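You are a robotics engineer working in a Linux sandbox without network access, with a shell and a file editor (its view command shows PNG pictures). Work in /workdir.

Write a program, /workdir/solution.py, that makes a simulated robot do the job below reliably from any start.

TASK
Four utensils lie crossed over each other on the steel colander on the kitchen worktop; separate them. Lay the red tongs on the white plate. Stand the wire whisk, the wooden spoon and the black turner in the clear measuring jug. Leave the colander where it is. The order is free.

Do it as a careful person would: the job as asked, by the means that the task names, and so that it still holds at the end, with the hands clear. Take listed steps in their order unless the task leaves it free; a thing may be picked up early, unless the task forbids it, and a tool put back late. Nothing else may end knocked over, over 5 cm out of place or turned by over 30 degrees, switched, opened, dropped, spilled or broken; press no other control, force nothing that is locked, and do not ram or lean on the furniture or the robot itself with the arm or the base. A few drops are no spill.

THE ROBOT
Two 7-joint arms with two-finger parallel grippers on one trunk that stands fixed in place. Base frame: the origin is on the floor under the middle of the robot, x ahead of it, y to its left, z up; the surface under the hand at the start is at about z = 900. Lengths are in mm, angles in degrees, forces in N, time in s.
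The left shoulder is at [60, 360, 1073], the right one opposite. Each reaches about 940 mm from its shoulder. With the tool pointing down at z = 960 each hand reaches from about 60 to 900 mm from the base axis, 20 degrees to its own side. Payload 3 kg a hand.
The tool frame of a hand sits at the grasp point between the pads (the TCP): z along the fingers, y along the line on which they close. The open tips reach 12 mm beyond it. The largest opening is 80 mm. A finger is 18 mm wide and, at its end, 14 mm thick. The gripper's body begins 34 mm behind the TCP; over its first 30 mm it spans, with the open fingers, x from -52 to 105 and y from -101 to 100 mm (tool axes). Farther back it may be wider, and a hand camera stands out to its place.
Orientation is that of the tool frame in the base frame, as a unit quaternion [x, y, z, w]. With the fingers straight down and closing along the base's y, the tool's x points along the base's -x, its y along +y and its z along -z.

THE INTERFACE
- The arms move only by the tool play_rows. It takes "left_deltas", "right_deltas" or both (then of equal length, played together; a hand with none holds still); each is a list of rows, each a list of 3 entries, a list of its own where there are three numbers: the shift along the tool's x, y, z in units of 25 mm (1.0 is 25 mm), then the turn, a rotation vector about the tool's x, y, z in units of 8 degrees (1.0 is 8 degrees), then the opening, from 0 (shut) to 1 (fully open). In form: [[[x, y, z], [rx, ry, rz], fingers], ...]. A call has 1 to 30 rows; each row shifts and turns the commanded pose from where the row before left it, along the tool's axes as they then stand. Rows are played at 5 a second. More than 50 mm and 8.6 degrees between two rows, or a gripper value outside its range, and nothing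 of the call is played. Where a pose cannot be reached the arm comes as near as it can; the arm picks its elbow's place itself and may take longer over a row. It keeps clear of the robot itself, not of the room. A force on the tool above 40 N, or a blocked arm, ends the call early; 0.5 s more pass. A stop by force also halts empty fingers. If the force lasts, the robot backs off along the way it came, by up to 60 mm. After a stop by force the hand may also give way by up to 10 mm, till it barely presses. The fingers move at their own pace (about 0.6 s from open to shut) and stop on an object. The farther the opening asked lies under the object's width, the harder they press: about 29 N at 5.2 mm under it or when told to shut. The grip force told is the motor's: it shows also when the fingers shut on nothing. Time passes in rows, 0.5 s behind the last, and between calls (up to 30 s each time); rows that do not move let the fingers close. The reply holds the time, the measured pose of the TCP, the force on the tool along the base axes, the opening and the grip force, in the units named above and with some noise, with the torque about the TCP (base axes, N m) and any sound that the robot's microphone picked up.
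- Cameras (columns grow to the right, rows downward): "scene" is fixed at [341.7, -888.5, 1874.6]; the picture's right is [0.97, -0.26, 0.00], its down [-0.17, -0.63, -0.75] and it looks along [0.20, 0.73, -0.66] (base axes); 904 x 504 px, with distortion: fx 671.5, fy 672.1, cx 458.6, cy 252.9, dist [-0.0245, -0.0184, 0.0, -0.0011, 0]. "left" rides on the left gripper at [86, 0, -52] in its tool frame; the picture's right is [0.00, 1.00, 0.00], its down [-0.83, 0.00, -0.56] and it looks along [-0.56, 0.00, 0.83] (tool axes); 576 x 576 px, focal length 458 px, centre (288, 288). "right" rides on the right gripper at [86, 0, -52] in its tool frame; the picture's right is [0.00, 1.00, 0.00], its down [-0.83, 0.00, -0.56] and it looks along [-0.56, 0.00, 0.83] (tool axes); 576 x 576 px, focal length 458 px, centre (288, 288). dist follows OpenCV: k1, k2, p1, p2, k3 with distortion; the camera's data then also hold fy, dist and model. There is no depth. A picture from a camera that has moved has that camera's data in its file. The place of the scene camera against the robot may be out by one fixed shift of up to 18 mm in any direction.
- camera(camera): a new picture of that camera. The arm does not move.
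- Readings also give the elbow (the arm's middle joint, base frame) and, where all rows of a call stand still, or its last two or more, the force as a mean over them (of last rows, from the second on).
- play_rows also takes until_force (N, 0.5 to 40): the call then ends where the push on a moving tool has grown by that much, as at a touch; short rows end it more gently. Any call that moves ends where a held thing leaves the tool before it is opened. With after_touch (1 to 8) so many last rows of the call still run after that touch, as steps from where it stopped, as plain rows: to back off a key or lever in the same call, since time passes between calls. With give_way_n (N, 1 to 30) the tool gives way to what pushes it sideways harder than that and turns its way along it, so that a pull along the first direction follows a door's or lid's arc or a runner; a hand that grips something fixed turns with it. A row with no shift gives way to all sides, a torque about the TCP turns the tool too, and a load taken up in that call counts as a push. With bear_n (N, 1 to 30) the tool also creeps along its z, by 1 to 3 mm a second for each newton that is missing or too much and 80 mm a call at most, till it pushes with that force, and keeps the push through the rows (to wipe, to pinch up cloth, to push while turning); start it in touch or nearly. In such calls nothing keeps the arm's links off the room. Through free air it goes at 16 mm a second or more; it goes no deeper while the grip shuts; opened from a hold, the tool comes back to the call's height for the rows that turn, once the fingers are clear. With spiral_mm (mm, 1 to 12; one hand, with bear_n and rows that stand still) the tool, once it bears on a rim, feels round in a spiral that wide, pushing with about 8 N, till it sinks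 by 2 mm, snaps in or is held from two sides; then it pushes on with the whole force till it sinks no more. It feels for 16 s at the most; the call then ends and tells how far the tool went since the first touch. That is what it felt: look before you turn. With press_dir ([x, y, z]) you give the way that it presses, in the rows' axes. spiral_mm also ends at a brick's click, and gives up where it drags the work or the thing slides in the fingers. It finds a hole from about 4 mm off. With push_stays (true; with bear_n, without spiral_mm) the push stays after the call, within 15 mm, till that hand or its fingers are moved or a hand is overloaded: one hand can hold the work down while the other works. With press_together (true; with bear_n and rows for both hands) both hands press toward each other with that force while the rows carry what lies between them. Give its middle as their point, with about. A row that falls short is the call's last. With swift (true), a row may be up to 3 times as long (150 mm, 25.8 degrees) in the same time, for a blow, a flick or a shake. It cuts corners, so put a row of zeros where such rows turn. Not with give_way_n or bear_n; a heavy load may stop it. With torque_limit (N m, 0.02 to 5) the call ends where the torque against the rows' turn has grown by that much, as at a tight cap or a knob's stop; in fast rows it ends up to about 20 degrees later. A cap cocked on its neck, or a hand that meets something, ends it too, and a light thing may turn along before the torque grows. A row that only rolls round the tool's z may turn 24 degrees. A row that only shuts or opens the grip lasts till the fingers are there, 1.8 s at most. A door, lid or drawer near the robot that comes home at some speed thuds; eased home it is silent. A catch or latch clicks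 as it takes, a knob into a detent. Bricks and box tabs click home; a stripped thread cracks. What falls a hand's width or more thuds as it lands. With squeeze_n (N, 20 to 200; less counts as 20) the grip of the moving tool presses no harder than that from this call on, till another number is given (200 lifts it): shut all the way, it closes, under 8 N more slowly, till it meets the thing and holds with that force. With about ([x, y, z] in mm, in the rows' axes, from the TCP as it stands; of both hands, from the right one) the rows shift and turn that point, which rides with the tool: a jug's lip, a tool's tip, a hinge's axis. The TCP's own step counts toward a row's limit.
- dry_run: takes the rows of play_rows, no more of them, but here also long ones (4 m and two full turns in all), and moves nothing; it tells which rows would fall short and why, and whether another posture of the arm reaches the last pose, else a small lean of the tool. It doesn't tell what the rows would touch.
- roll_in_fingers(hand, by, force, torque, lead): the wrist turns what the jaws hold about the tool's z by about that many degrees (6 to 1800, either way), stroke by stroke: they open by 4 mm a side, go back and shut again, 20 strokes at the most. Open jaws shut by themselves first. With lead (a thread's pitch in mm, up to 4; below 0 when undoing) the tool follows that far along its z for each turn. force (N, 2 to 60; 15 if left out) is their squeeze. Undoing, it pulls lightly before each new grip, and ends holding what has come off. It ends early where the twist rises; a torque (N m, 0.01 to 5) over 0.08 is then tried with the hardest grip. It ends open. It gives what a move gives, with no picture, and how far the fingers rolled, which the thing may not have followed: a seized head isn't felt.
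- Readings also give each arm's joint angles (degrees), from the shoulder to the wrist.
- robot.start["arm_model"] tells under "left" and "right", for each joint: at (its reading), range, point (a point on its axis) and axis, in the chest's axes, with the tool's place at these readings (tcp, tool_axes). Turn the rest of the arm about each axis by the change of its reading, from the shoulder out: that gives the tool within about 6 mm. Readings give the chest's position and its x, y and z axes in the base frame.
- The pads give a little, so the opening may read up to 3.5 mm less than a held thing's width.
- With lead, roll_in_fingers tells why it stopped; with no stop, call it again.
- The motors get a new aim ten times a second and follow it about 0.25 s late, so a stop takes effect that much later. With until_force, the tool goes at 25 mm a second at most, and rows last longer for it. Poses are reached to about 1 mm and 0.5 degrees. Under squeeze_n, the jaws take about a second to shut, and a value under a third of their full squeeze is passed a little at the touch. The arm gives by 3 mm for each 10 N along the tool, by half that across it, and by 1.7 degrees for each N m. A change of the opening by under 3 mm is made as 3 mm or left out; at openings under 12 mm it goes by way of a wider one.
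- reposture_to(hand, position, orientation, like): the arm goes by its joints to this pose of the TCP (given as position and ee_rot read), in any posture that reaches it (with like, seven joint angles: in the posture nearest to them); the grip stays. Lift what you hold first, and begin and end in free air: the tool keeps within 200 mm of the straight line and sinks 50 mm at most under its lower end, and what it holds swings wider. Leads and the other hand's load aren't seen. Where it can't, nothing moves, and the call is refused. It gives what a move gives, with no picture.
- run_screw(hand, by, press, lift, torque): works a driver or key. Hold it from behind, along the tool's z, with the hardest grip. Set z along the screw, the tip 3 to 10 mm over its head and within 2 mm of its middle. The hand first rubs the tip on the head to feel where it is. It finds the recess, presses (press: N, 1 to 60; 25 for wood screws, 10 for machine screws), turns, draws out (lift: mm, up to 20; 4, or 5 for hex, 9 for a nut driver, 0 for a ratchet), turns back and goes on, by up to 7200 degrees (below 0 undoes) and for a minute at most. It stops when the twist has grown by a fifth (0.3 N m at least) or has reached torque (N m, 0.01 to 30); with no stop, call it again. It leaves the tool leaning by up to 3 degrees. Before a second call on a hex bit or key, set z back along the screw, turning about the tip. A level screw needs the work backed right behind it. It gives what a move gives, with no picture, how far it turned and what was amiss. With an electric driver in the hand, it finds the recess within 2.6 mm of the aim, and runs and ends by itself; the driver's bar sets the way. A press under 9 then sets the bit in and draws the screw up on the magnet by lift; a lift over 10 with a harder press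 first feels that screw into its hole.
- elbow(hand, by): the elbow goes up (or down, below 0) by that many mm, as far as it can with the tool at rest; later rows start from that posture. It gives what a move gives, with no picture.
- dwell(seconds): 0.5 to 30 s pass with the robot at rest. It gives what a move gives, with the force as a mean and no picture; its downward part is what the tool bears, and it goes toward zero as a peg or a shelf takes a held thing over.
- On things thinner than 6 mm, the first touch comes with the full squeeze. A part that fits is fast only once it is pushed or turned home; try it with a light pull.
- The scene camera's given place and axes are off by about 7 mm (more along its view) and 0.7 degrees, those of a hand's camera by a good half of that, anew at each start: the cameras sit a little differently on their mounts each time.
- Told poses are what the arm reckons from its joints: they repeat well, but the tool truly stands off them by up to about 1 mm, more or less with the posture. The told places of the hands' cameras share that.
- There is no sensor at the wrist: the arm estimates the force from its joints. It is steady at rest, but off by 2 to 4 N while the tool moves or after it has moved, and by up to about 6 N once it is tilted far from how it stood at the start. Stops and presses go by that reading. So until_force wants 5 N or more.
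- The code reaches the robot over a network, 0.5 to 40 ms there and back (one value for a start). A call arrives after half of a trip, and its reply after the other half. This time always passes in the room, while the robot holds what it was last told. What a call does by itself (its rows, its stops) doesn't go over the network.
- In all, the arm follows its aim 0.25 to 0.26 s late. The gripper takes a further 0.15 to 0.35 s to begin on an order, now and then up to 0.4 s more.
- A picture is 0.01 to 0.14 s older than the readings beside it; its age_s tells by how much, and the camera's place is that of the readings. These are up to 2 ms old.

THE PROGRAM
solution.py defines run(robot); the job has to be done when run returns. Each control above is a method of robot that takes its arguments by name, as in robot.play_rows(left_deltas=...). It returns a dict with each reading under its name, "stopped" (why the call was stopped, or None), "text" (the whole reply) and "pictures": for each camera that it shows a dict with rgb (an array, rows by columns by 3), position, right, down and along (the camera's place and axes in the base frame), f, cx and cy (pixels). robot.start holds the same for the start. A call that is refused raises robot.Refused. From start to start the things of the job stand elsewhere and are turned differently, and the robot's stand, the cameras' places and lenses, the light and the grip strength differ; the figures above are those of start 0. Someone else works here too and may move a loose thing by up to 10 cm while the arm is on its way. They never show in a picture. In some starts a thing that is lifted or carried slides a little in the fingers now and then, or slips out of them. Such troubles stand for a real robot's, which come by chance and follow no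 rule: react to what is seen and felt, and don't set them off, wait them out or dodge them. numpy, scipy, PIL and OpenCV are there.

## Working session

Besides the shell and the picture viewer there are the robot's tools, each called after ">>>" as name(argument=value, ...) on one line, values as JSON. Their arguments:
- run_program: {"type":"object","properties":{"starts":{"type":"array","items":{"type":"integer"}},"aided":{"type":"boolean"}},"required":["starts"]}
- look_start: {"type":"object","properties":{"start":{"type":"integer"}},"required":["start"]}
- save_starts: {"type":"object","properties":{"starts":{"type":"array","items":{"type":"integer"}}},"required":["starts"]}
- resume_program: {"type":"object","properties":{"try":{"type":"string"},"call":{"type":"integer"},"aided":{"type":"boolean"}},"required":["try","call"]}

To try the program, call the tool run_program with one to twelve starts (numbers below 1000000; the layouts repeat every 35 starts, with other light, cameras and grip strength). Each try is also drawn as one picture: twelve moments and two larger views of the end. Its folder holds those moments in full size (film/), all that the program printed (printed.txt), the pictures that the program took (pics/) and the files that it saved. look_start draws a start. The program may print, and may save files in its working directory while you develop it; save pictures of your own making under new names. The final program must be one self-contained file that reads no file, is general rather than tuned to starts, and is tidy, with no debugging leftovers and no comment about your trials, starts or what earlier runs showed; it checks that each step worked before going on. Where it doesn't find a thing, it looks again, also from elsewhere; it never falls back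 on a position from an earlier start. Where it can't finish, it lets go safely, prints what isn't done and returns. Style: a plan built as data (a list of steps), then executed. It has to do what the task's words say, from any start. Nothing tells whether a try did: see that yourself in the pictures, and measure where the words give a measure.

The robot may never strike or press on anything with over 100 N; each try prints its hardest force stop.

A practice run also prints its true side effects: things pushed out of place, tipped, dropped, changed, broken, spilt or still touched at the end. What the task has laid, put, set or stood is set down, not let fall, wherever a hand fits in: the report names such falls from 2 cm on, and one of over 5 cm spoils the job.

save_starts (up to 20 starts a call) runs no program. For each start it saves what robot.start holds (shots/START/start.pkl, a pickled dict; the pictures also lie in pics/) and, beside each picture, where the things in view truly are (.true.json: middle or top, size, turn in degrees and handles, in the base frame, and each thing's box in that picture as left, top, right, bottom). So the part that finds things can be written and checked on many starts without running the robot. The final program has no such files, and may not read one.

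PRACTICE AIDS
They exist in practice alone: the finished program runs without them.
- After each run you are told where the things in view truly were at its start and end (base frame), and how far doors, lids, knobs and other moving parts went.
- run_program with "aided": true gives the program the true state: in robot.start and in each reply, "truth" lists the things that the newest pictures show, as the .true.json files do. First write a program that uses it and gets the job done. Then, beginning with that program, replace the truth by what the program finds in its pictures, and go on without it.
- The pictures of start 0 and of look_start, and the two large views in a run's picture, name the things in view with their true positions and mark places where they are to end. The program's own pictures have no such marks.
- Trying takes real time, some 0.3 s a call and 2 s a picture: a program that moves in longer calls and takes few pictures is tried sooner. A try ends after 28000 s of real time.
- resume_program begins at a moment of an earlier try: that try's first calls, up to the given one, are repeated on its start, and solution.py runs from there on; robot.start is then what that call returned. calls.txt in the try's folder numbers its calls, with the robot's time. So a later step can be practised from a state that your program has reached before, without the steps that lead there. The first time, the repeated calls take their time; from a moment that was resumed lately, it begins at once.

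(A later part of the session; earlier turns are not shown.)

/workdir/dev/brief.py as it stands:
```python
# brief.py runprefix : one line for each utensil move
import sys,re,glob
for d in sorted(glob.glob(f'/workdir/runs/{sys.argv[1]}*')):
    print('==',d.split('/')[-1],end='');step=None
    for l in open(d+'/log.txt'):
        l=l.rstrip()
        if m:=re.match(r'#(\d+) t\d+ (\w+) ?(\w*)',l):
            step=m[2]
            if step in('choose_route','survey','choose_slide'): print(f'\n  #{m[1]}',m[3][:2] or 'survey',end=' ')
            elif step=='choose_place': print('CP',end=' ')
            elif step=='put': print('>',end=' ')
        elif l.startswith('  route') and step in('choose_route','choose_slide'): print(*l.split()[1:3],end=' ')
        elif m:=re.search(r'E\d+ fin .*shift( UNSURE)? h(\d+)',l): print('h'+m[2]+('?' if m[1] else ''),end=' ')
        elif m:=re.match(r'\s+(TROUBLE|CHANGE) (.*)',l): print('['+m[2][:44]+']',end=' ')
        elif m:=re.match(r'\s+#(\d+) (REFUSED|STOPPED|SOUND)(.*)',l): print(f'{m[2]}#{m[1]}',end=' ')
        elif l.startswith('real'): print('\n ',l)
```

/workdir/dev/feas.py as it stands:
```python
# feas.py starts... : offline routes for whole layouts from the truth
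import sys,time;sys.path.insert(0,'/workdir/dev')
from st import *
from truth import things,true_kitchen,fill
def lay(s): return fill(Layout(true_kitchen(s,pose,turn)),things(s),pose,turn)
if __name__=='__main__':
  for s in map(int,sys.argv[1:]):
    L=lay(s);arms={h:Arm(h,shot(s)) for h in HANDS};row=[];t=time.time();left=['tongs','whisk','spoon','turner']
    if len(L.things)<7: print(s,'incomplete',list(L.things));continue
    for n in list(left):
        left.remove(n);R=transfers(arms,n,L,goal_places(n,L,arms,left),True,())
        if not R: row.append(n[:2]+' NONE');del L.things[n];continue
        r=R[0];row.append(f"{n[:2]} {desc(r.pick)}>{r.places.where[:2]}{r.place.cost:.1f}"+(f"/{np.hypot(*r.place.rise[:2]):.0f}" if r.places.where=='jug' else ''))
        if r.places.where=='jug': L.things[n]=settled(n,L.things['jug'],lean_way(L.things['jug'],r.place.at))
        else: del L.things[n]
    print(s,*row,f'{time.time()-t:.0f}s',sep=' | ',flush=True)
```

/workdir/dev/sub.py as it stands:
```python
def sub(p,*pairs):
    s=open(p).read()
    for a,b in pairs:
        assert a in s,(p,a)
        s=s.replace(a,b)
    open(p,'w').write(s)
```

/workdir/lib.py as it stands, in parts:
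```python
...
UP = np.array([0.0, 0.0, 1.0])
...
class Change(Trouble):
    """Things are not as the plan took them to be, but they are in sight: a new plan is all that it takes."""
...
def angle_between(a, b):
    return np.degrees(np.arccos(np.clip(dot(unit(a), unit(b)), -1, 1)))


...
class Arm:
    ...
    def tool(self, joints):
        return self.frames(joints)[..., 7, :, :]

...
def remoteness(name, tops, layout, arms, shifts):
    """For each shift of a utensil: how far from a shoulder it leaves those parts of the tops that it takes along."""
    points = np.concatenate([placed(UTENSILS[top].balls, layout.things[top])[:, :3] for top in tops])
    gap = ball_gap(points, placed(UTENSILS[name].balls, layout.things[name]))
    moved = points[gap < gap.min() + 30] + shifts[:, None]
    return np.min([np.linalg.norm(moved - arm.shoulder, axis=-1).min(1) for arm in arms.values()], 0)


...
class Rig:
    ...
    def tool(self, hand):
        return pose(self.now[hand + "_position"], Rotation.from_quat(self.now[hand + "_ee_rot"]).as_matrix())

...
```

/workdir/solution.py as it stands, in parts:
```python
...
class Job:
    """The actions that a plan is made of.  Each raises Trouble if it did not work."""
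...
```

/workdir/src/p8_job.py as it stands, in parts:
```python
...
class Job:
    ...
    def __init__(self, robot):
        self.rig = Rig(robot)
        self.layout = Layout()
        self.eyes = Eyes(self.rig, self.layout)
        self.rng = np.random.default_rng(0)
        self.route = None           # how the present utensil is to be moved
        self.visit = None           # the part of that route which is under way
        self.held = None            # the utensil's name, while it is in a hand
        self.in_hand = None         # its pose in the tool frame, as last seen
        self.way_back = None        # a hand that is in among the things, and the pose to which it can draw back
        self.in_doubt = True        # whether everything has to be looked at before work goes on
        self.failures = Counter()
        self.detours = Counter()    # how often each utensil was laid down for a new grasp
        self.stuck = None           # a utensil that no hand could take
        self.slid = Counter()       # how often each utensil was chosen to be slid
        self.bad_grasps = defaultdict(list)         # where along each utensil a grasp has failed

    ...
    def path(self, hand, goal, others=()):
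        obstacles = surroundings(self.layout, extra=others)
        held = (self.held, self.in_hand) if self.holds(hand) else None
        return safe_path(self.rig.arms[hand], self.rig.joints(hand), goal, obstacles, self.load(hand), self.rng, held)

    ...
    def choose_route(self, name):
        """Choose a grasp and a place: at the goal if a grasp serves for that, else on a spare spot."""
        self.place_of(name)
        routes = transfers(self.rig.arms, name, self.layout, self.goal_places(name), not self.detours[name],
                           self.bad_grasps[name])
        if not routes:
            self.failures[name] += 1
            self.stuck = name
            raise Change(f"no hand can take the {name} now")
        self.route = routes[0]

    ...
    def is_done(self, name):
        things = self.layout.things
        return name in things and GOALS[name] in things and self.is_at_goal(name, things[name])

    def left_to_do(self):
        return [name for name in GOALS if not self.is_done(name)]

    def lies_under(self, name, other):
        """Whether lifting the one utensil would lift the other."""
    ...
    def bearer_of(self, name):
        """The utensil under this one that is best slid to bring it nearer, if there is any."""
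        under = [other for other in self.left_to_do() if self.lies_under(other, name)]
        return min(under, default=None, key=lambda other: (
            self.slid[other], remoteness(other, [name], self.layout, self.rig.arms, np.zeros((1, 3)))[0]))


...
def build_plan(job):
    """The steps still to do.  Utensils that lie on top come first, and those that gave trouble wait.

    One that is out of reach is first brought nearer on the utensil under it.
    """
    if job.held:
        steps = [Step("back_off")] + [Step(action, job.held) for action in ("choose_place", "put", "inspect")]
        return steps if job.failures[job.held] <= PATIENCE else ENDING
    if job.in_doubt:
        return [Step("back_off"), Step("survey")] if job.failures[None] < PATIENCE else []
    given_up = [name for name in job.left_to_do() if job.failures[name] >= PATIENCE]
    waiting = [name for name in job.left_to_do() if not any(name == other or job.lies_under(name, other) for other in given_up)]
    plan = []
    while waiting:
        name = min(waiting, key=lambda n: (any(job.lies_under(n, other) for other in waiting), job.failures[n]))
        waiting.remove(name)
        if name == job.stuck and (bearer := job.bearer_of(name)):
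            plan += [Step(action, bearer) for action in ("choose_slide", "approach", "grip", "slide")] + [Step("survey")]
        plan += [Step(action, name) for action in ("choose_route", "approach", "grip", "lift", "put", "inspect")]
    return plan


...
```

```bash
cd /workdir && python3 dev/brief.py 014 && cat dev/lg.py && grep -n "" runs/014_start30/log.txt | cut -c1-210 | sed -n 1,75p
```

```text
== 014_start19
  #0 survey 
  #11 to l85p10r10:0.7 plate h14 > h14 h15 
  #56 wh r230p10r30:2.3 jug h4? h6? h8? h2 > CP h3? h2? h3 h3 
  #119 sp r181p0r20:0.3 jug h2 > h2 h3 h1 
  #173 tu r201p10r20:1.0 jug h1? h1? > h1 h1 h2 
  real 1727 cpu 235
== 014_start20
  #0 survey 
  #11 to r155p-10r0:0.1 plate h16 > h16 h16 
  #58 wh r240p10r30:2.3 jug h3 > h3 h3 h4? h4 
  #113 sp r201p0r20:2.6 jug h4 > h4 h4 h3 
  #160 tu r201p10r-10:0.8 jug h3 > h2 h2 h2 
  real 1718 cpu 259
== 014_start29
  #0 survey 
  #15 to r155p-30r10:0.5 plate h17 > h15 h16 
  #59 wh [no hand can take the whisk now] r155p-30r10:0.5 plate 
  #59 tu r151p30r0:0.2 colander 
  #82 survey 
  #95 wh r215p10r40:3.5 jug h5 > h4? h2? h2 h1 
  #153 sp r141p20r10:0.2 spare h2 > h1 h3 [the spoon was laid down for a new grasp] 
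  #200 sp r202p-10r0:3.6 jug h1 > h6 h4 h4 
  #249 tu r191p30r0:0.6 spare h2 > h1 h1 [the turner was laid down for a new grasp] 
  #298 tu r182p-10r0:0.5 jug h1 > h2 h3 h2 
  real 2731 cpu 352
== 014_start30
  #0 survey 
  #12 to r155p-30r0:0.4 plate h15 > h15 h15 
  #56 wh r251p-30r70:4.6 jug [the fingers shut on nothing at the whisk] 
  #73 survey 
  #86 wh [no hand can take the whisk now] r251p-30r70:4.6 jug 
  #86 tu r141p20r0:0.1 colander STOPPED#105 
  #110 survey 
  #121 wh [no hand can take the whisk now] r141p20r0:0.1 colander 
  #121 sp r131p20r0:0.3 spare h1 > h2 h4 [the spoon was laid down for a new grasp] 
  #165 sp r201p0r0:2.7 jug STOPPED#180 [the spoon slipped out of the fingers] 
  #182 survey 
  #194 sp r201p0r0:4.8 jug h1 > h2 h1 h2 
  #244 tu r151p20r0:0.1 colander 
  #264 survey 
  #284 wh [no hand can take the whisk now] r151p20r0:0.1 colander 
  #284 tu r181p10r20:1.6 jug h1 > h4 h2 h2 
  #338 wh [no hand can take the whisk now] r181p10r20:1.6 jug 
  real 3149 cpu 442
# lg.py run from to [names]: log between call numbers, perception rows cut to the names (two letters each)
import sys,re
d,a,b=sys.argv[1],int(sys.argv[2]),int(sys.argv[3]);names=sys.argv[4].split(',') if len(sys.argv)>4 else []
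n=0
for l in open(f'/workdir/runs/{d}/log.txt'):
    l=l.rstrip();m=re.match(r'\s*#(\d+)',l)
    if m: n=int(m[1])
    if not a<=n<=b: continue
    if l.startswith('    E'):
        m=re.match(r'    (E\d+ \w+) v\d+ t\d+ (.*)',l);keep=[p for p in m[2].split('|') if p[:2] in names or (p[:2]=='sh' and m[2][:2] in names)]
        if keep: print('   ',m[1],'|'.join(keep))
    else:
        l=re.sub(r' tcp .*','',l);l=re.sub(r'\.0\b','',l);l=re.sub(r'; the commanded.*','',l);l=re.sub(r'\[[^\]]*\] -> ','',l);l=re.sub(r' +',' ',l)
        print(l[:150])
1:#0 t0 survey
2:    E0 upd v3 t5 co e1,1 q31/2.0|pl e5,0 q89/1.2|ju e2,1 q40/1.6
3:    E1 upd v6 t23 co e1,2 q36/4.3|pl e5,0 q81/2.0|ju e1,1 q46/2.5|sp e2,2 q39/4.4>28/4.2|tu e3,3 q37/4.3>-0/4.0|to e4,4 q43/4.2>-1/4.1|wh e6,15 q50/3.5>21/3.5
4:    E2 adj v6 t19 co e1,-1 q|pl e3,0 m4 q|ju e2,-1 q|sp e2,1 q|tu e3,3 q|to e3,4 q|wh e3,27 m14 q
5:#12 t18 choose_route tongs
6:  route r155p-30r0:0.4 plate 0.9 cpu 2 [ 0.  0. 70.]
7:#12 t18 approach tongs
8:    E3 fol v3 t4 co e1,0 q58/1.1|pl e3,0 q72/0.2|ju e2,-1 q51/0.6|sp e3,1 q68/1.4|tu e3,2 q66/1.4|to e3,5 q65/1.6|wh e3,28 m5 q40/1.1>41/1.1
9:#20 t56 grip tongs
10:  #23 t65 play_rows moved tongs [846.0, -135.0, 1048.0] -> [829.0, -136.0, 1048.0] z [1025.0, 1072.0] yaw -92.0 tcp [ 679.  -39. 1206.] [ 830. -138. 1049.]
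11:#23 t65 lift tongs
12:  #24 t67 inhand tongs [ 30. -12.  17.   1.  -2.   1.] w 11.2
13:    E4 fin v3 t1 to e4,33 q48/1.1|shift h15 [ 2.  2. -1. -0. -2.  4.]
14:    E5 fol v3 t2 co e1,-0 q66/1.2|pl e3,0 q83/0.4|ju e2,-1 q52/0.6|sp e3,2 q62/1.3|tu e3,3 q64/1.4|wh e3,29 m5 q48/0.8
15:  width 11.2 of 42.55
16:#28 t68 put tongs
17:    E6 fin v3 t1 to e4,33 q55/1.0|shift h15 [-1. -0.  0. -0.  1. -1.]
18:    E7 fol v3 t2 co e1,-0 q58/0.5|pl e1,0 q70/1.5|ju e2,-1 q51/0.6|sp e3,2 q64/0.5|tu e3,3 q63/0.5|wh e3,29 q52/0.6
19:    E8 fin v3 t1 to e5,35 q56/1.0|shift h15 [ 0. -1. -1. -1.  2.  2.]
20:    E9 fol v3 t2 co e1,-0 q62/0.4|pl e1,0 q73/1.4|ju e2,-1 q51/0.6|sp e3,2 q64/0.5|tu e3,3 q64/0.5|wh e3,29 q56/0.6
21:  #48 t99 play_rows moved tongs [670.0, 127.0, 941.0] -> [685.0, 133.0, 939.0] z [924.0, 954.0] yaw -60.0 tcp [ 424.  114. 1184.] [672. 125. 942.]
22:    E10 fol v3 t3 co e1,-0 q61/0.4|pl e1,0 q78/1.4|ju e2,-1 q51/0.6|sp e3,2 q64/0.5|tu e3,3 q63/0.5|to e3,5 q49/1.6|wh e3,29 q56/0.6
23:#52 t101 inspect tongs
24:    E11 fol v3 t3 co e1,-0 q63/0.4|pl e1,0 q88/2.0|ju e2,-1 q51/0.6|sp e3,2 q65/0.5|tu e3,3 q62/0.5|to e5,4 q52/2.4|wh e3,29 q53/0.6
25:#56 t106 choose_route whisk
26:  route r251p-30r70:4.6 jug 2.3 cpu 8 [ 20. -20. 160.]
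27:#56 t106 approach whisk
28:    E12 fol v3 t3 co e1,1 q62/0.7|pl e1,0 q72/0.5|ju e2,-1 q40/0.7|sp e1,1 q59/1.1|tu e3,4 q67/0.9|to e6,6 m5 q27/0.7|wh e3,29 q59/1.5
29:#68 t132 grip whisk
30:  #71 t140 play_rows moved whisk [959.0, -123.0, 1043.0] -> [968.0, -112.0, 1043.0] z [973.0, 1113.0] yaw -65.0 tcp [ 665.  103. 1440.] [ 978. -228. 1074.]
31:  #71 t140 play_rows moved spoon [878.0, -186.0, 1032.0] -> [881.0, -186.0, 1032.0] z [1021.0, 1043.0] yaw 7.0 tcp [ 665.  103. 1440.] [ 978. -228. 1074.]
32:  TROUBLE the fingers shut on nothing at the whisk
33:#73 t144 survey
34:    E13 upd v3 t2 co e1,1 q62/0.7|pl e1,0 q77/0.5>71/0.5|ju e2,-1 q40/0.7
35:    E14 upd v6 t9 co e1,1 q66/2.2|pl e1,0 q70/1.2|ju e0,0 q38/1.8|sp e0,2 m5 q62/2.8>49/2.7|tu e3,4 q67/2.9>21/2.8|to e6,6 q44/1.9>8/1.3|wh e4,19 m42 q60/3.5>20/3.4
36:    E15 adj v6 t16 co e0,0 q|pl e1,0 q|ju e0,-0 q|sp e1,3 q|tu e3,3 q|to e5,6 q|wh e4,18 q
37:#86 t157 choose_route whisk
38:  CHANGE no hand can take the whisk now
39:  route r251p-30r70:4.6 jug 2.3 cpu 6 [ 20. -20. 160.]
40:#86 t157 choose_slide turner
41:  route r141p20r0:0.1 colander 4.2 cpu 5 [30 20  0]
42:#86 t157 approach turner
43:    E16 fol v3 t3 co e1,-0 q53/1.1|pl e1,0 q75/0.6|ju e1,0 q44/1.0|sp e2,2 q64/1.2|tu e4,4 q63/1.7|to e7,6 q31/1.2|wh e4,18 q57/1.2
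44:#99 t206 grip turner
45:#102 t213 slide turner
46:  #103 t214 inhand turner [-80.  -0. -18.  19.   1.  21.] w 8.6
47:  #104 t217 play_rows moved whisk [968.0, -112.0, 1043.0] -> [971.0, -29.0, 1016.0] z [886.0, 1146.0] yaw -82.0 tcp [ 628.   93. 1309.] [ 814. -121. 1045.]
48:  #105 STOPPED stopped in row 2 (right hand): the force on the tool changed by as much as was asked; the commanded pose now lies on the row's line, as far along as the tool got
49:  #105 t218 play_rows moved whisk [971.0, -29.0, 1016.0] -> [965.0, -18.0, 1005.0] z [874.0, 1135.0] yaw -86.0 tcp [ 628.   93. 1309.] [ 814. -120. 1043.]
50:    E17 fol v3 t4 co e2,-2 q56/1.2|pl e1,0 q76/0.6|ju e1,1 q41/1.2|sp e1,2 q69/1.6|tu e3,5 q57/1.8|to e6,6 q26/1.1|wh! e150,153 q7/1.5>26/1.3
51:#110 t222 survey
52:    E18 upd v3 t2 co e1,-0 q52/1.2|pl e3,0 q75/0.6>77/0.6|ju e1,1 q42/1.1
53:    E19 upd v6 t11 co e1,-2 q60/2.5|pl e3,0 q78/1.0|ju e1,0 q42/2.6|sp e2,2 q71/3.4>36/3.9|tu e3,3 q64/3.8>12/3.6|to e4,6 m6 q29/2.0>-3/1.1|wh e2,18 m151 q15/3.3>50/2.6>14/3.2
54:    E20 adj v6 t18 co e1,-0 q|pl e4,0 q|ju e1,1 q|sp e1,3 q|tu e2,2 q|to e5,8 m4 q|wh e4,19 q
55:#121 t237 choose_route whisk
56:  CHANGE no hand can take the whisk now
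57:  route r141p20r0:0.1 colander 4.2 cpu 8 [30 20  0]
58:#121 t237 choose_route spoon
59:  route r131p20r0:0.3 spare spot 2.5 cpu 9 [ 0.  0. 70.]
60:#121 t237 approach spoon
61:    E21 fol v3 t4 co e1,2 q60/1.2|pl e4,0 q74/0.3|ju e2,14 q37/1.2|sp e2,3 q74/1.9|tu e2,1 q58/1.3|to e5,8 q64/0.5|wh e4,19 q34/0.3>20/1.1
62:#129 t275 grip spoon
63:#132 t284 lift spoon
64:  #133 t286 inhand spoon [-38.   1. -14.  18.   2.   6.] w 10.6
65:    E22 fin v3 t1 sp e2,2 q70/1.5|shift h1 [ 1.  1. -1.  0.  1.  2.]
66:    E23 fol v3 t4 co e1,1 q62/1.5|pl e4,0 q71/0.4|ju e2,13 q39/1.2|tu e3,3 q66/1.7|to e5,8 q60/0.4|wh e4,19 q35/0.4>16/1.1
67:  width 10.6 of 12
68:#137 t288 put spoon
69:    E24 fin v3 t1 sp e2,2 q59/1.0|shift h2 [-1. -1.  1. -0. -2. -1.]
70:    E25 fol v3 t3 co e1,1 q56/0.5|pl e4,0 q69/0.2|ju e1,1 q33/1.0|tu e3,3 q60/0.7|to e5,8 q58/0.4|wh e4,19 q37/0.3>27/0.4
71:    E26 fin v3 t1 sp e5,3 q64/0.9|shift h4 [ 1. -2.  2.  1.  1.  0.]
72:    E27 fol v3 t3 co e1,1 q58/0.6|pl e4,0 q69/0.2|ju e1,1 q37/1.0|tu e3,3 q64/0.7|to e5,8 q58/0.4|wh e4,19 q36/0.3>26/0.4
73:  #156 t328 play_rows moved spoon [730.0, -519.0, 921.0] -> [731.0, -519.0, 908.0] z [900.0, 916.0] yaw 140.0 tcp [ 595. -113. 1067.] [ 744. -531.  920.]
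74:    E28 fol v3 t4 co e1,1 q59/0.7|pl e4,0 q69/0.2|ju e1,1 q38/1.1|sp e5,5 m14 q72/1.4|tu e3,3 q65/0.7|to e5,8 q58/0.4|wh? e4,19 q14/0.3>14/1.1
75:#160 t330 inspect spoon
```

```bash
cd /workdir && cat dev/ev.py; cat dev/truth.py; python3 dev/lg.py 014_start29 59 150 wh,tu; python3 dev/lg.py 014_start30 160 200 sp
```

```text
# ev.py run:event:name ... -> the event's last views with estimate (green) and truth (magenta)
import sys;sys.path.insert(0,'/workdir/dev')
from cal import *
from cam import loadpic
def trace_of(d): return pickle.load(open(f'/workdir/runs/{d}/trace.pkl','rb'))
def views_of(d,e):
    F=files(d);return [View(c,loadpic(F[3+i]),cam,rob) for c,i,cam,rob in e['views']]
if __name__=='__main__':
    ims=[];S=int(sys.argv[1])
    for a in sys.argv[2:]:
        d,i,n=a.split(':');e=trace_of(d)['events'][int(i)];sh=HELD_SHAPES[n] if e['held']==n else SHAPES[n];tr=e['truth'].get(n,e['est'].get(n))
        for v in views_of(d,e)[-3:]:
            k=S/170 if v.name=='scene' else S/576
            im=draw(v,sh,tr,None,k,(255,0,255),False)
            if n in e['est']: draw(v,sh,e['est'][n],im,k,(0,255,0),False)
            if v.name=='scene':
                z=v.project(apply(inverse(v.camera)@tr,sh.middle[None]))[0][0]*k;im=np.pad(im,((S//2,S),(S//2,S),(0,0)));im=im[int(z.imag):int(z.imag)+S,int(z.real):int(z.real)+S].copy()
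            cv2.putText(im,f'{d[9:]}:{i} {v.name}',(3,14),0,.5,(0,0,255));ims.append(im[:S,:S])
    cv2.imwrite('/workdir/v/ov.png',mont(ims,3 if len(ims)<=6 and S>320 else 6))
import json,pickle,numpy as np
NAMES={'tongs':'tongs','whisk':'whisk','wooden spoon':'spoon','turner':'turner'}
def things(s):
    T={}
    for c in ('scene','left','right'):
        for t in json.load(open(f'/workdir/shots/{s%35}/pics/000_{c}.true.json'))['things']: T[t['name']]=t
    return T
OFF={1:(150,-100),13:(150,-100),28:(100,-100),31:(100,-100),32:(100,-50)}
def true_kitchen(s,pose,turn):
    T=things(s);s%=35
    if s==18: 
        R=turn('z',45);return pose(np.array([591,642,0])+R@[1030-722,382-136,0],R)
    if s in OFF: return pose((1030+OFF[s][0],382+OFF[s][1],0))
    for n,r in {'microwave door':(722,136),'hood light switch':(725,-280),'microwave power dial':(694,-89),'microwave timer dial':(694,-89)}.items():
        if n in T: return pose((1030+T[n]['centre'][0]-r[0],382+T[n]['centre'][1]-r[1],0))
def true_utensil(t,pose,turn):
    n=NAMES[t['name']];c=np.array(t['centre']);h=np.array(t['handles'][0])
    if n=='tongs':
        R=turn('ZY',t['yaw'],1.5);return pose(h-R[:,0]*129,R)
    x=c-h+[0,0,{'whisk':0,'spoon':-1,'turner':1}[n]];x/=np.linalg.norm(x)
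    if n=='whisk' and abs(x[2])<0.5: x=turn('ZY',t['yaw'],-np.degrees(np.arcsin(x[2])))[:,0]
    y=np.cross([0,0,1],x);y/=np.linalg.norm(y);R=np.column_stack([x,y,np.cross(x,y)])
    return pose(h-x*{'whisk':65,'spoon':90,'turner':58}[n],R)
def fill(L,T,pose,turn):
    if 'colander' in T: L.things['colander']=pose(T['colander']['centre'][:2]+[0],turn('z',T['colander']['yaw']))
    if 'measuring jug' in T:
        R=turn('z',T['measuring jug']['yaw']);L.things['jug']=pose(np.array(T['measuring jug']['centre'][:2]+[0])-15*R[:,0],R)
    if 'dinner plate' in T: L.things['plate']=pose(T['dinner plate']['centre'][:2]+[0])
    for k,n in NAMES.items():
        if k in T: L.things[n]=true_utensil(T[k],pose,turn)
    return L
#59 t108 choose_route whisk
 CHANGE no hand can take the whisk now
 route r155p-30r10:0.5 plate 1.2 cpu 6 [ 0. 0. 70.]
#59 t108 choose_slide turner
 route r151p30r0:0.2 colander 5.5 cpu 4 [35 0 0]
#59 t108 approach turner
    E12 fol tu e2,1 q59/1.6|wh e7,12 q43/1.1
#71 t139 grip turner
#74 t147 slide turner
 #75 t148 inhand turner [-83. -1. -41. 8. -2. 12.] w 8.6
 #76 t150 play_rows moved whisk [959, -118, 1046] z [985, 1106] yaw -62
 #77 t151 play_rows moved whisk [944, -124, 1048] z [990, 1105] yaw -76
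    E13 fol tu e1,2 q54/1.6|wh e5,19 m47 q5/1.2>57/1.4
#82 t155 survey
    E15 upd tu e2,1 q67/3.5>3/3.5|wh e4,18 q60/3.3>34/3.5
    E16 adj tu e1,2 q|wh e4,19 q
#95 t172 choose_route whisk
 route r215p10r40:3.5 jug 2.3 cpu 6 [ 7. -28. 160.]
#95 t172 approach whisk
    E17 fol tu e3,5 q62/1.2|wh e6,19 q58/1.4
#103 t210 grip whisk
#106 t219 lift whisk
 #107 t221 inhand whisk [-156. 0. -23. -78. -3. -4.] w 53.3
    E18 fin wh e7,16 q52/0.7|shift h5 [ 0. -1. -2.  0.  1.  0.]
    E19 fol tu e3,6 q62/1.0
 width 53.3 of 52
#111 t222 put whisk
 #114 t233 inhand whisk [-156. 0. -20. -77. -3. -2.] w 53.3
 #118 t244 inhand whisk [-156. 1. -16. -77. -2. -1.] w 53.3
    E20 fin wh e8,20 q46/1.0|shift UNSURE h4 [-3.  1. 17. -0. -0. -5.]
    E21 fin wh e7,18 q47/1.8|shift UNSURE h2 [-6.  1. 17. -2. -1. -4.]
    E22 fol tu e2,2 m6 q60/1.1
 #133 t265 inhand whisk [-157. 1. -13. -77. -2. 0.] w 53.3
    E23 fin wh e8,18 q44/1.2|shift h2 [0. 0. 1. 0. 0. 0.]
    E24 fol tu e1,1 q61/1.0
    E25 fin wh e6,17 q45/1.1|shift h1 [-1.  1.  0. -0. -1. -1.]
    E26 fol tu e1,1 q53/0.4
    E27 fol tu e1,1 q63/0.6|wh e4,16 m32 q48/1.8
#147 t283 inspect whisk
    E28 fol tu e2,2 q65/1.3|wh e4,16 q35/1.9>36/1.8
#160 t330 inspect spoon
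    E29 fol sp e4,4 q77/1.9
 CHANGE the spoon was laid down for a new grasp
#165 t338 choose_route spoon
 route r201p0r0:2.7 jug 2 cpu 8 [ 15. -26. 160.]
#165 t338 approach spoon
    E30 fol sp e3,5 q76/1.5
#176 t364 grip spoon
#179 t372 lift spoon
 #180 STOPPED stopped in row 6 (right hand): the held thing left the tool
 #180 t373 inhand spoon [-112. 1. 47. -52. 0. 45.] w 0
 TROUBLE the spoon slipped out of the fingers
 width 0 of 12
#182 t378 survey
    E32 upd sp e3,4 q13/1.9>20/1.0>14/1.2>76/1.9>50/1.6
    E33 adj sp e2,3 q
#194 t390 choose_route spoon
 route r201p0r0:4.8 jug 2 cpu 8 [ 15. -26. 160.]
#194 t390 approach spoon
    E34 fol sp e3,3 q77/1.5
```

```bash
cd /workdir && python3 dev/ev.py 330 014_start30:12:whisk 014_start30:16:whisk 014_start30:17:turner
```

```text
(no output)
```

View /workdir/v/ov.png

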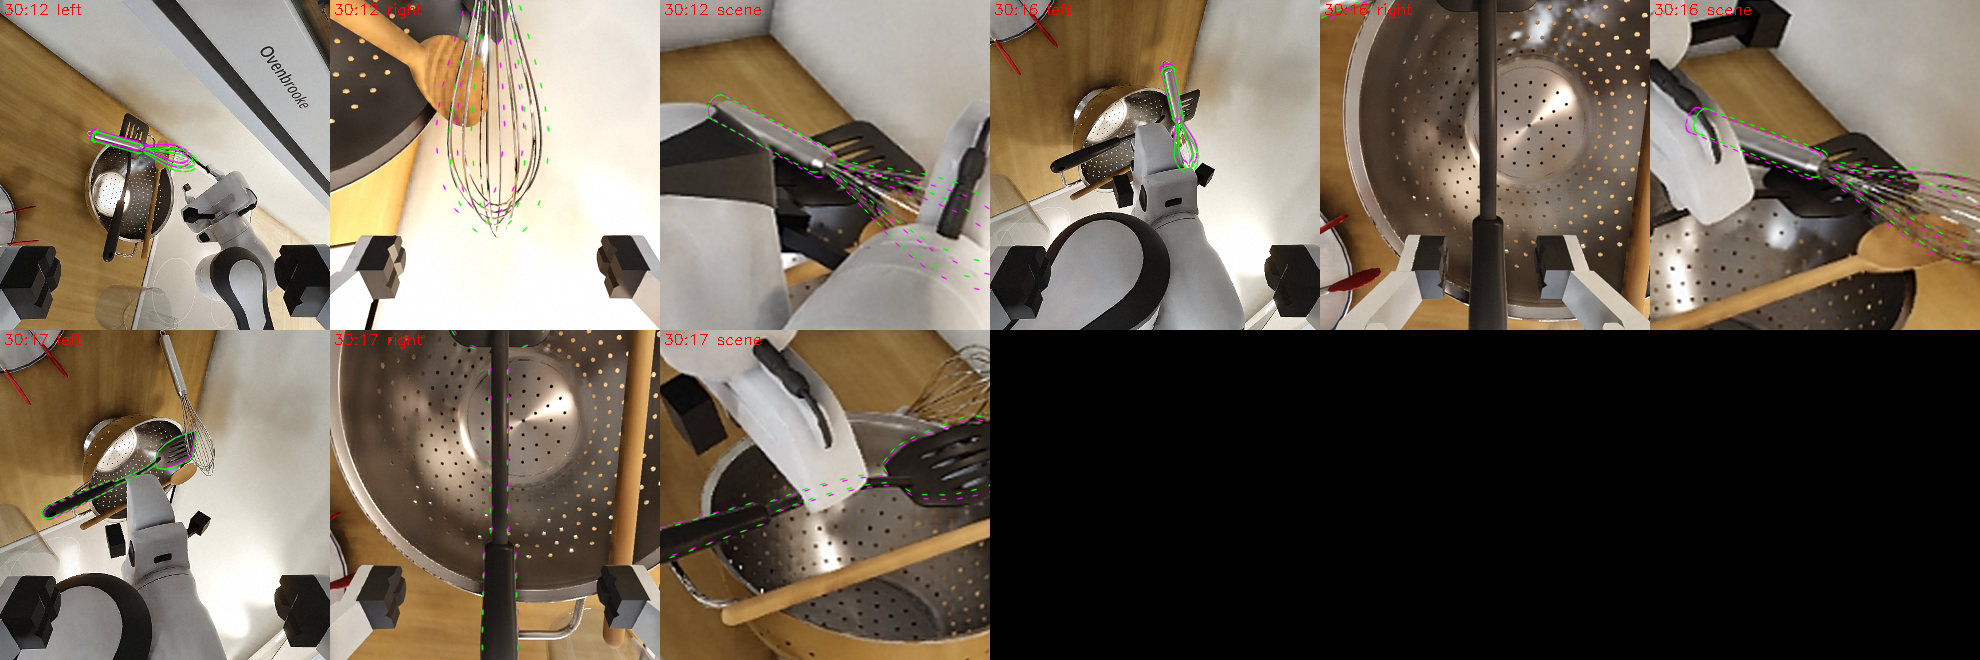

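```bash
cd /workdir && export OMP_NUM_THREADS=1 OPENBLAS_NUM_THREADS=1 && (python3 dev/feas.py $(seq 0 17) > /tmp/f1.txt 2>&1 & python3 dev/feas.py $(seq 18 34) > /tmp/f2.txt 2>&1; wait); cat /tmp/f1.txt /tmp/f2.txt
```

```text
0 | to r165p30r-10:1.1>pl1.3 | wh l190p0r-20:0.8>ju2.1/29 | sp l201p-20r-10:0.3>ju4.1/13 | tu l201p-10r20:1.5>ju3.5/13 | 22s
1 | to r165p-10r0:0.2>pl0.6 | wh r250p0r30:4.0>ju2.1/28 | sp r201p10r10:1.7>ju5.4/14 | tu r151p10r0:0.0>sp2.6 | 21s
2 | to r185p-30r0:0.8>pl0.5 | wh r251p-20r0:2.4>ju2.0/29 | sp r181p0r20:0.1>ju5.7/13 | tu r181p-10r40:3.2>ju4.7/6 | 12s
3 | to r165p-30r0:0.5>pl1.4 | wh r251p-30r50:3.5>ju2.2/29 | sp r181p10r20:1.1>ju8.1/14 | tu r151p20r10:0.3>sp2.3 | 17s
4 | to NONE | wh l240p0r-20:2.0>ju2.0/28 | sp l191p-30r10:0.4>ju3.8/14 | tu r191p-20r-10:0.6>ju4.2/12 | 17s
5 | to r165p-20r0:0.2>pl0.5 | wh r240p-10r10:2.2>ju1.9/28 | sp r201p0r10:0.3>ju3.3/14 | tu r181p0r20:1.3>ju3.7/12 | 17s
6 | to r174p20r-30:5.2>sp1.7 | wh r240p0r-20:2.0>ju2.0/29 | sp r201p-20r0:0.3>ju4.2/13 | tu r201p-40r10:0.9>ju3.5/9 | 19s
7 | to r165p-10r0:0.2>pl0.6 | wh r250p0r30:2.6>ju2.0/28 | sp r201p0r20:1.3>ju3.5/14 | tu l181p10r0:0.2>ju3.9/12 | 26s
8 | to l75p20r0:0.5>pl1.5 | wh r251p-30r50:3.3>ju1.9/28 | sp r201p10r20:1.0>ju5.6/13 | tu r181p10r10:0.6>ju6.3/12 | 21s
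9 | to l95p10r0:0.3>pl0.9 | wh r230p0r20:1.8>ju2.3/26 | sp r201p10r0:1.4>ju5.6/13 | tu r201p10r10:1.1>ju6.4/13 | 24s
10 | to r165p-10r0:0.2>pl1.1 | wh r251p-30r50:3.3>ju1.9/28 | sp r201p10r20:0.8>ju5.6/13 | tu r181p10r10:0.6>ju6.3/12 | 20s
11 | to l165p-10r0:0.2>pl0.5 | wh r250p0r40:2.7>ju2.3/29 | sp r201p10r20:0.5>ju5.4/14 | tu l181p10r0:0.2>ju5.7/12 | 28s
12 | to r75p30r-20:1.7>pl2.3 | wh l250p-10r-20:2.4>ju2.3/29 | sp r201p-20r-10:1.5>ju3.7/24 | tu r191p-30r0:0.7>ju3.8/13 | 20s
13 | to r165p-30r0:0.4>pl2.3 | wh r251p-30r50:3.3>ju1.9/28 | sp r201p10r20:0.8>ju5.6/13 | tu r181p10r10:0.6>ju6.3/12 | 20s
14 | to r155p10r0:0.1>pl0.4 | wh r249p20r20:3.2>ju1.9/29 | sp r181p-10r20:0.9>ju3.9/11 | tu r181p10r0:0.2>ju5.4/12 | 28s
15 | to r165p-10r0:0.2>pl0.6 | wh r251p-20r40:5.7>ju1.9/28 | sp r201p10r20:0.7>ju5.4/14 | tu r181p10r10:0.6>ju4.7/12 | 19s
16 | to r165p-10r0:0.2>pl0.6 | wh r251p-30r40:4.1>ju2.0/28 | sp r201p10r20:0.7>ju5.6/10 | tu r181p10r10:0.6>ju4.5/12 | 18s
17 | to r165p-10r0:0.2>pl0.6 | wh r249p20r20:3.2>ju2.0/29 | sp r182p-10r30:1.7>ju3.3/14 | tu r181p10r0:0.2>ju4.6/12 | 24s
18 | to l95p-30r0:0.5>pl0.8 | wh l240p-10r-20:2.2>ju2.1/29 | sp l201p-30r0:0.5>ju2.8/24 | tu l201p-20r20:1.1>ju4.2/14 | 20s
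19 | to l65p10r10:0.7>pl4.2 | wh r251p-30r50:3.3>ju1.9/28 | sp r181p0r30:1.0>ju4.9/11 | tu r181p10r0:0.3>ju5.8/12 | 21s
20 | to r155p20r0:0.2>pl0.8 | wh r249p20r30:3.0>ju2.3/28 | sp r201p0r10:2.4>ju4.4/24 | tu r181p10r0:0.2>ju5.7/12 | 22s
21 | to l165p-30r0:0.4>pl0.8 | wh l251p-30r10:2.6>ju2.0/28 | sp r181p0r20:0.8>ju4.2/14 | tu l181p10r20:1.3>ju5.1/12 | 18s
22 | to l185p-30r0:0.7>pl0.8 | wh r240p-10r-40:2.6>ju2.0/28 | sp r181p0r20:0.5>ju5.6/14 | tu r202p-10r40:7.7>ju4.1/14 | 14s
23 | to r165p-10r0:0.2>pl0.7 | wh r251p-30r50:3.3>ju2.0/29 | sp r201p0r20:1.4>ju3.5/14 | tu r181p10r0:0.2>ju4.8/12 | 25s
24 | to r165p-20r0:0.3>pl0.3 | wh r240p-10r0:2.0>ju1.9/29 | sp r181p-10r10:0.3>ju3.8/10 | tu r181p-40r0:0.5>ju3.9/14 | 21s
25 | to r75p30r-20:1.7>pl1.9 | wh l251p-20r-30:2.7>ju1.9/29 | sp r201p-30r0:0.6>ju4.5/24 | tu r181p-30r-10:0.5>ju4.5/13 | 16s
26 | to r155p10r0:0.1>pl0.4 | wh r249p20r20:3.2>ju2.0/29 | sp r182p-10r30:1.6>ju3.6/10 | tu r181p10r0:0.2>ju5.4/10 | 26s
27 | to r75p30r0:0.8>pl0.9 | wh l28p0r-30:1.6>sp5.0 | sp NONE | tu l201p-30r-10:0.7>ju1.6/30 | 15s
28 | to r165p-30r10:0.6>pl1.1 | wh r230p10r30:2.2>ju2.0/29 | sp r171p20r20:0.2>sp2.6 | tu r181p10r40:3.3>ju5.1/7 | 17s
29 | to r165p-30r10:1.1>pl1.3 | wh NONE | sp r161p30r0:0.2>sp2.1 | tu r151p30r0:0.2>sp2.0 | 15s
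30 | to r165p-30r10:0.6>pl1.0 | wh NONE | sp r181p30r0:0.2>sp2.5 | tu r151p20r0:0.3>sp2.0 | 18s
31 | to r155p20r0:0.2>pl0.6 | wh r249p20r20:3.2>ju2.0/29 | sp r182p-10r30:1.7>ju3.3/14 | tu r181p10r0:0.2>ju4.6/12 | 26s
32 | to r165p-10r0:0.2>pl0.6 | wh r250p0r30:3.3>ju2.1/28 | sp r181p0r20:0.5>ju4.0/14 | tu r201p10r10:0.9>ju5.5/10 | 25s
33 | to l95p-30r10:0.7>pl0.9 | wh r230p10r30:2.1>ju2.1/28 | sp r181p-10r20:0.9>ju3.7/13 | tu l181p10r-20:1.3>ju4.1/13 | 21s
34 | to r95p10r0:0.2>pl0.5 | wh r28p20r-30:1.7>sp4.2 | sp NONE | tu r201p0r-20:1.0>ju1.5/28 | 18s
```

```bash
cd /workdir && ls runs | sed 's/_.*//' | uniq -c | tr '\n' ' '; for p in 008 009 010 011 012 013 014; do python3 dev/brief.py $p 2>/dev/null | awk '/^==/{r=$2} / wh /{print r, $0}' | cut -c1-130; done
```

```text
      1 003       1 004       2 005       4 006      10 007       3 008      12 009       8 010       2 011       8 012       8 013       4 014 008_start0   #61 wh l190p0r-20:0.5 jug > CP 
008_start3   #54 wh r250p0r40:2.7 jug > CP CP 
008_start5   #55 wh r230p-10r30:1.8 jug > 
009_start1   #64 wh r215p0r30:1.5 jug > CP 
010_start1   #54 wh r190p0r40:0.8 jug [the whisk does not lie as it seemed to] 
010_start1   #63 wh r250p10r30:3.4 jug [the whisk does not lie as it seemed to] 
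010_start1   #70 wh r190p0r30:1.1 jug STOPPED#78 [the right arm was stopped: stopped in row 3 ] 
010_start1   #93 wh r250p0r30:2.6 jug > CP STOPPED#135 
010_start10   #54 wh r215p0r30:1.5 jug [the whisk does not lie as it seemed to] 
010_start10   #60 wh r250p10r30:2.5 jug > CP CP 
010_start2   #52 wh r216p-20r20:2.1 jug > CP CP 
010_start4   #11 wh l240p0r-20:1.8 jug > 
010_start6   #78 wh r230p0r-20:1.5 jug > 
010_start7   #65 wh r230p10r30:1.6 jug > CP REFUSED#90 REFUSED#91 REFUSED#94 [the left arm cannot make way] [the left arm cannot m
010_start8   #52 wh r215p0r30:1.5 jug > 
010_start9   #57 wh r215p0r30:1.1 jug > 
011_start4   #11 wh l240p0r-20:1.8 jug STOPPED#30 [the whisk turned in the fingers and was put ] 
011_start4   #35 wh r190p0r-10:2.7 jug [the whisk is no longer where it was] 
011_start4   #114 wh r202p-10r-20:2.7 jug > CP REFUSED#138 CP 
011_start6   #63 wh r240p0r-20:1.8 jug > 
012_start1   #58 wh r190p0r40:0.8 jug STOPPED#67 [the right arm was stopped: stopped in row 2 ] 
012_start1   #82 wh r230p0r30:4.2 jug > CP CP CP [the whisk is no longer where it was] 
012_start11   #57 wh r250p-30r50:3.3 jug > 
012_start12   #82 wh l231p-20r-30:2.4 jug [the fingers shut on nothing at the whisk] 
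012_start12   #114 wh r28p10r40:3.9 spare > [the whisk was laid down for a new grasp] 
012_start12   #199 wh r202p0r0:0.8 jug [the whisk does not lie as it seemed to] 
012_start12   #213 wh r202p0r0:0.8 jug > CP CP REFUSED#250 REFUSED#251 CP 
012_start14   #56 wh r230p-10r30:2.2 jug > CP CP CP CP CP CP [the whisk could not be lined up] CP > CP 
012_start15   #57 wh r230p-10r30:2.3 jug > CP STOPPED#100 
012_start16   #57 wh r230p-10r30:2.6 jug > CP 
012_start17   #58 wh r250p-30r30:3.0 jug > CP CP CP [the whisk is no longer where it was] 
012_start7   #60 wh r215p0r30:2.4 jug > CP CP 
013_start1   #62 wh r240p0r30:4.0 jug h4 > h4 h3 h69? h1? 
013_start12   #68 wh r230p10r-30:1.9 jug h1? h2? h2 > CP h10? h2? CP h3 h5 h6 
013_start17   #54 wh r215p0r30:1.5 jug h28? h1? h3 > CP h1? h1? CP h1 h2 h2 
013_start18   #73 wh l231p-20r-10:2.2 jug h2? h1? h2 > CP h1? h1 h2 h2 
013_start22   #58 wh l251p-30r20:2.7 jug h2? h4? h3? h2? h1 > CP h2 h2 h4 
013_start27   #63 wh l152p30r10:0.4 spare h3 > h2 h2 [the whisk was laid down for a new grasp] 
013_start27   #117 wh r240p-10r10:2.1 jug h3? h1? h2 > CP h2 h2 h3 
013_start28   #55 wh r215p10r30:1.8 jug h8 > h2? h1? h2 h2? h1 
013_start34   #57 wh r152p20r20:0.6 spare h1 > h0 h2? h1 [the whisk was laid down for a new grasp] 
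013_start34   #108 wh r190p0r0:0.5 jug h2? h1? h2 > CP h1 h1 h2 
014_start19   #56 wh r230p10r30:2.3 jug h4? h6? h8? h2 > CP h3? h2? h3 h3 
014_start20   #58 wh r240p10r30:2.3 jug h3 > h3 h3 h4? h4 
014_start29   #59 wh [no hand can take the whisk now] r155p-30r10:0.5 plate 
014_start29   #95 wh r215p10r40:3.5 jug h5 > h4? h2? h2 h1 
014_start30   #56 wh r251p-30r70:4.6 jug [the fingers shut on nothing at the whisk] 
014_start30   #86 wh [no hand can take the whisk now] r251p-30r70:4.6 jug 
014_start30   #121 wh [no hand can take the whisk now] r141p20r0:0.1 colander 
014_start30   #284 wh [no hand can take the whisk now] r151p20r0:0.1 colander 
014_start30   #338 wh [no hand can take the whisk now] r181p10r20:1.6 jug 
```

```bash
cd /workdir && cat > /tmp/e1.py <<'E'
import sys;sys.path.insert(0,'/workdir/dev')
from sub import sub
sub('src/p8_job.py',
('''        self.stuck = None           # a utensil that no hand could take
        self.slid = Counter()       # how often each utensil was chosen to be slid
''','''        self.too_far = None         # a utensil that has to be brought nearer
        self.slid = set()           # the utensils that have been tried for that
'''),
('''        """Choose a grasp and a place: at the goal if a grasp serves for that, else on a spare spot."""
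''','''        """Choose a grasp and a place: at the goal if a grasp serves for that, else on a spare spot.

        A grasp from the side could push the utensil off what it lies on, and is left as the last resort.
        """
'''),
('''        if not routes:
            self.failures[name] += 1
            self.stuck = name
''','''        if (not routes or angle_between(routes[0].pick.tool[:3, 2], -UP) > 60) and self.bearer_of(name):
            self.too_far = name
            raise Change(f"the {name} is hard to reach")
        if not routes:
            self.failures[name] += 1
'''),
('''        self.stuck = None
        self.slid[name] += 1
''','''        self.too_far = None
        self.slid.add(name)
'''),
('''        under = [other for other in self.left_to_do() if self.lies_under(other, name)]
        return min(under, default=None, key=lambda other: (
            self.slid[other], remoteness(other, [name], self.layout, self.rig.arms, np.zeros((1, 3)))[0]))
''','''        under = [other for other in self.left_to_do() if other not in self.slid and self.lies_under(other, name)]
        return min(under, default=None, key=lambda other: remoteness(other, [name], self.layout, self.rig.arms, np.zeros((1, 3))))
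'''),
("name == job.stuck","name == job.too_far"))
E
python3 /tmp/e1.py && cat > dev/early.py <<'E'


whole_plan = build_plan
def build_plan(job):
    return [] if job.is_done("whisk") and not job.held else [s for s in whole_plan(job) if s.name not in ("spoon", "turner") or job.too_far or job.failures["whisk"] or job.held]
_execute = execute
def execute(job, plan):
    cut = next((i for i, s in enumerate(plan) if (s.action, s.name) == ("lift", "whisk")), None)
    _execute(job, plan[:cut + 1] if cut is not None else plan)
    if job.held == "whisk": raise SystemExit
E
cat build.py
```

```text
import glob,sys
def source(upto='p9'):
    return ''.join(open(f).read() for f in sorted(glob.glob('/workdir/src/p*.py')) if f.split('/')[-1][:2]<=upto)
if __name__=='__main__':
    s=source()
    for extra in sys.argv[1:]: s+='\n\n'+open(extra).read()
    open('/workdir/solution.py','w').write(s.rstrip()+'\n'); open('/workdir/lib.py','w').write(source())
```

```bash
cd /workdir && cat > dev/early.py <<'E'
class Done(Exception): pass
_lift, _route = Job.lift, Job.choose_route
def lift(self, name):
    _lift(self, name)
    if name == "whisk": raise Done("whisk lifted")
def choose_route(self, name):
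    if name in ("spoon", "turner"): raise Done("whisk skipped")
    _route(self, name)
Job.lift, Job.choose_route = lift, choose_route
spied_run = run
def run(robot):
    try: spied_run(robot)
    except Done as e: print(e)
E
python3 build.py dev/spy.py dev/early.py && python3 -c "import ast;ast.parse(open('solution.py').read())"
```

```text
(no output)
```

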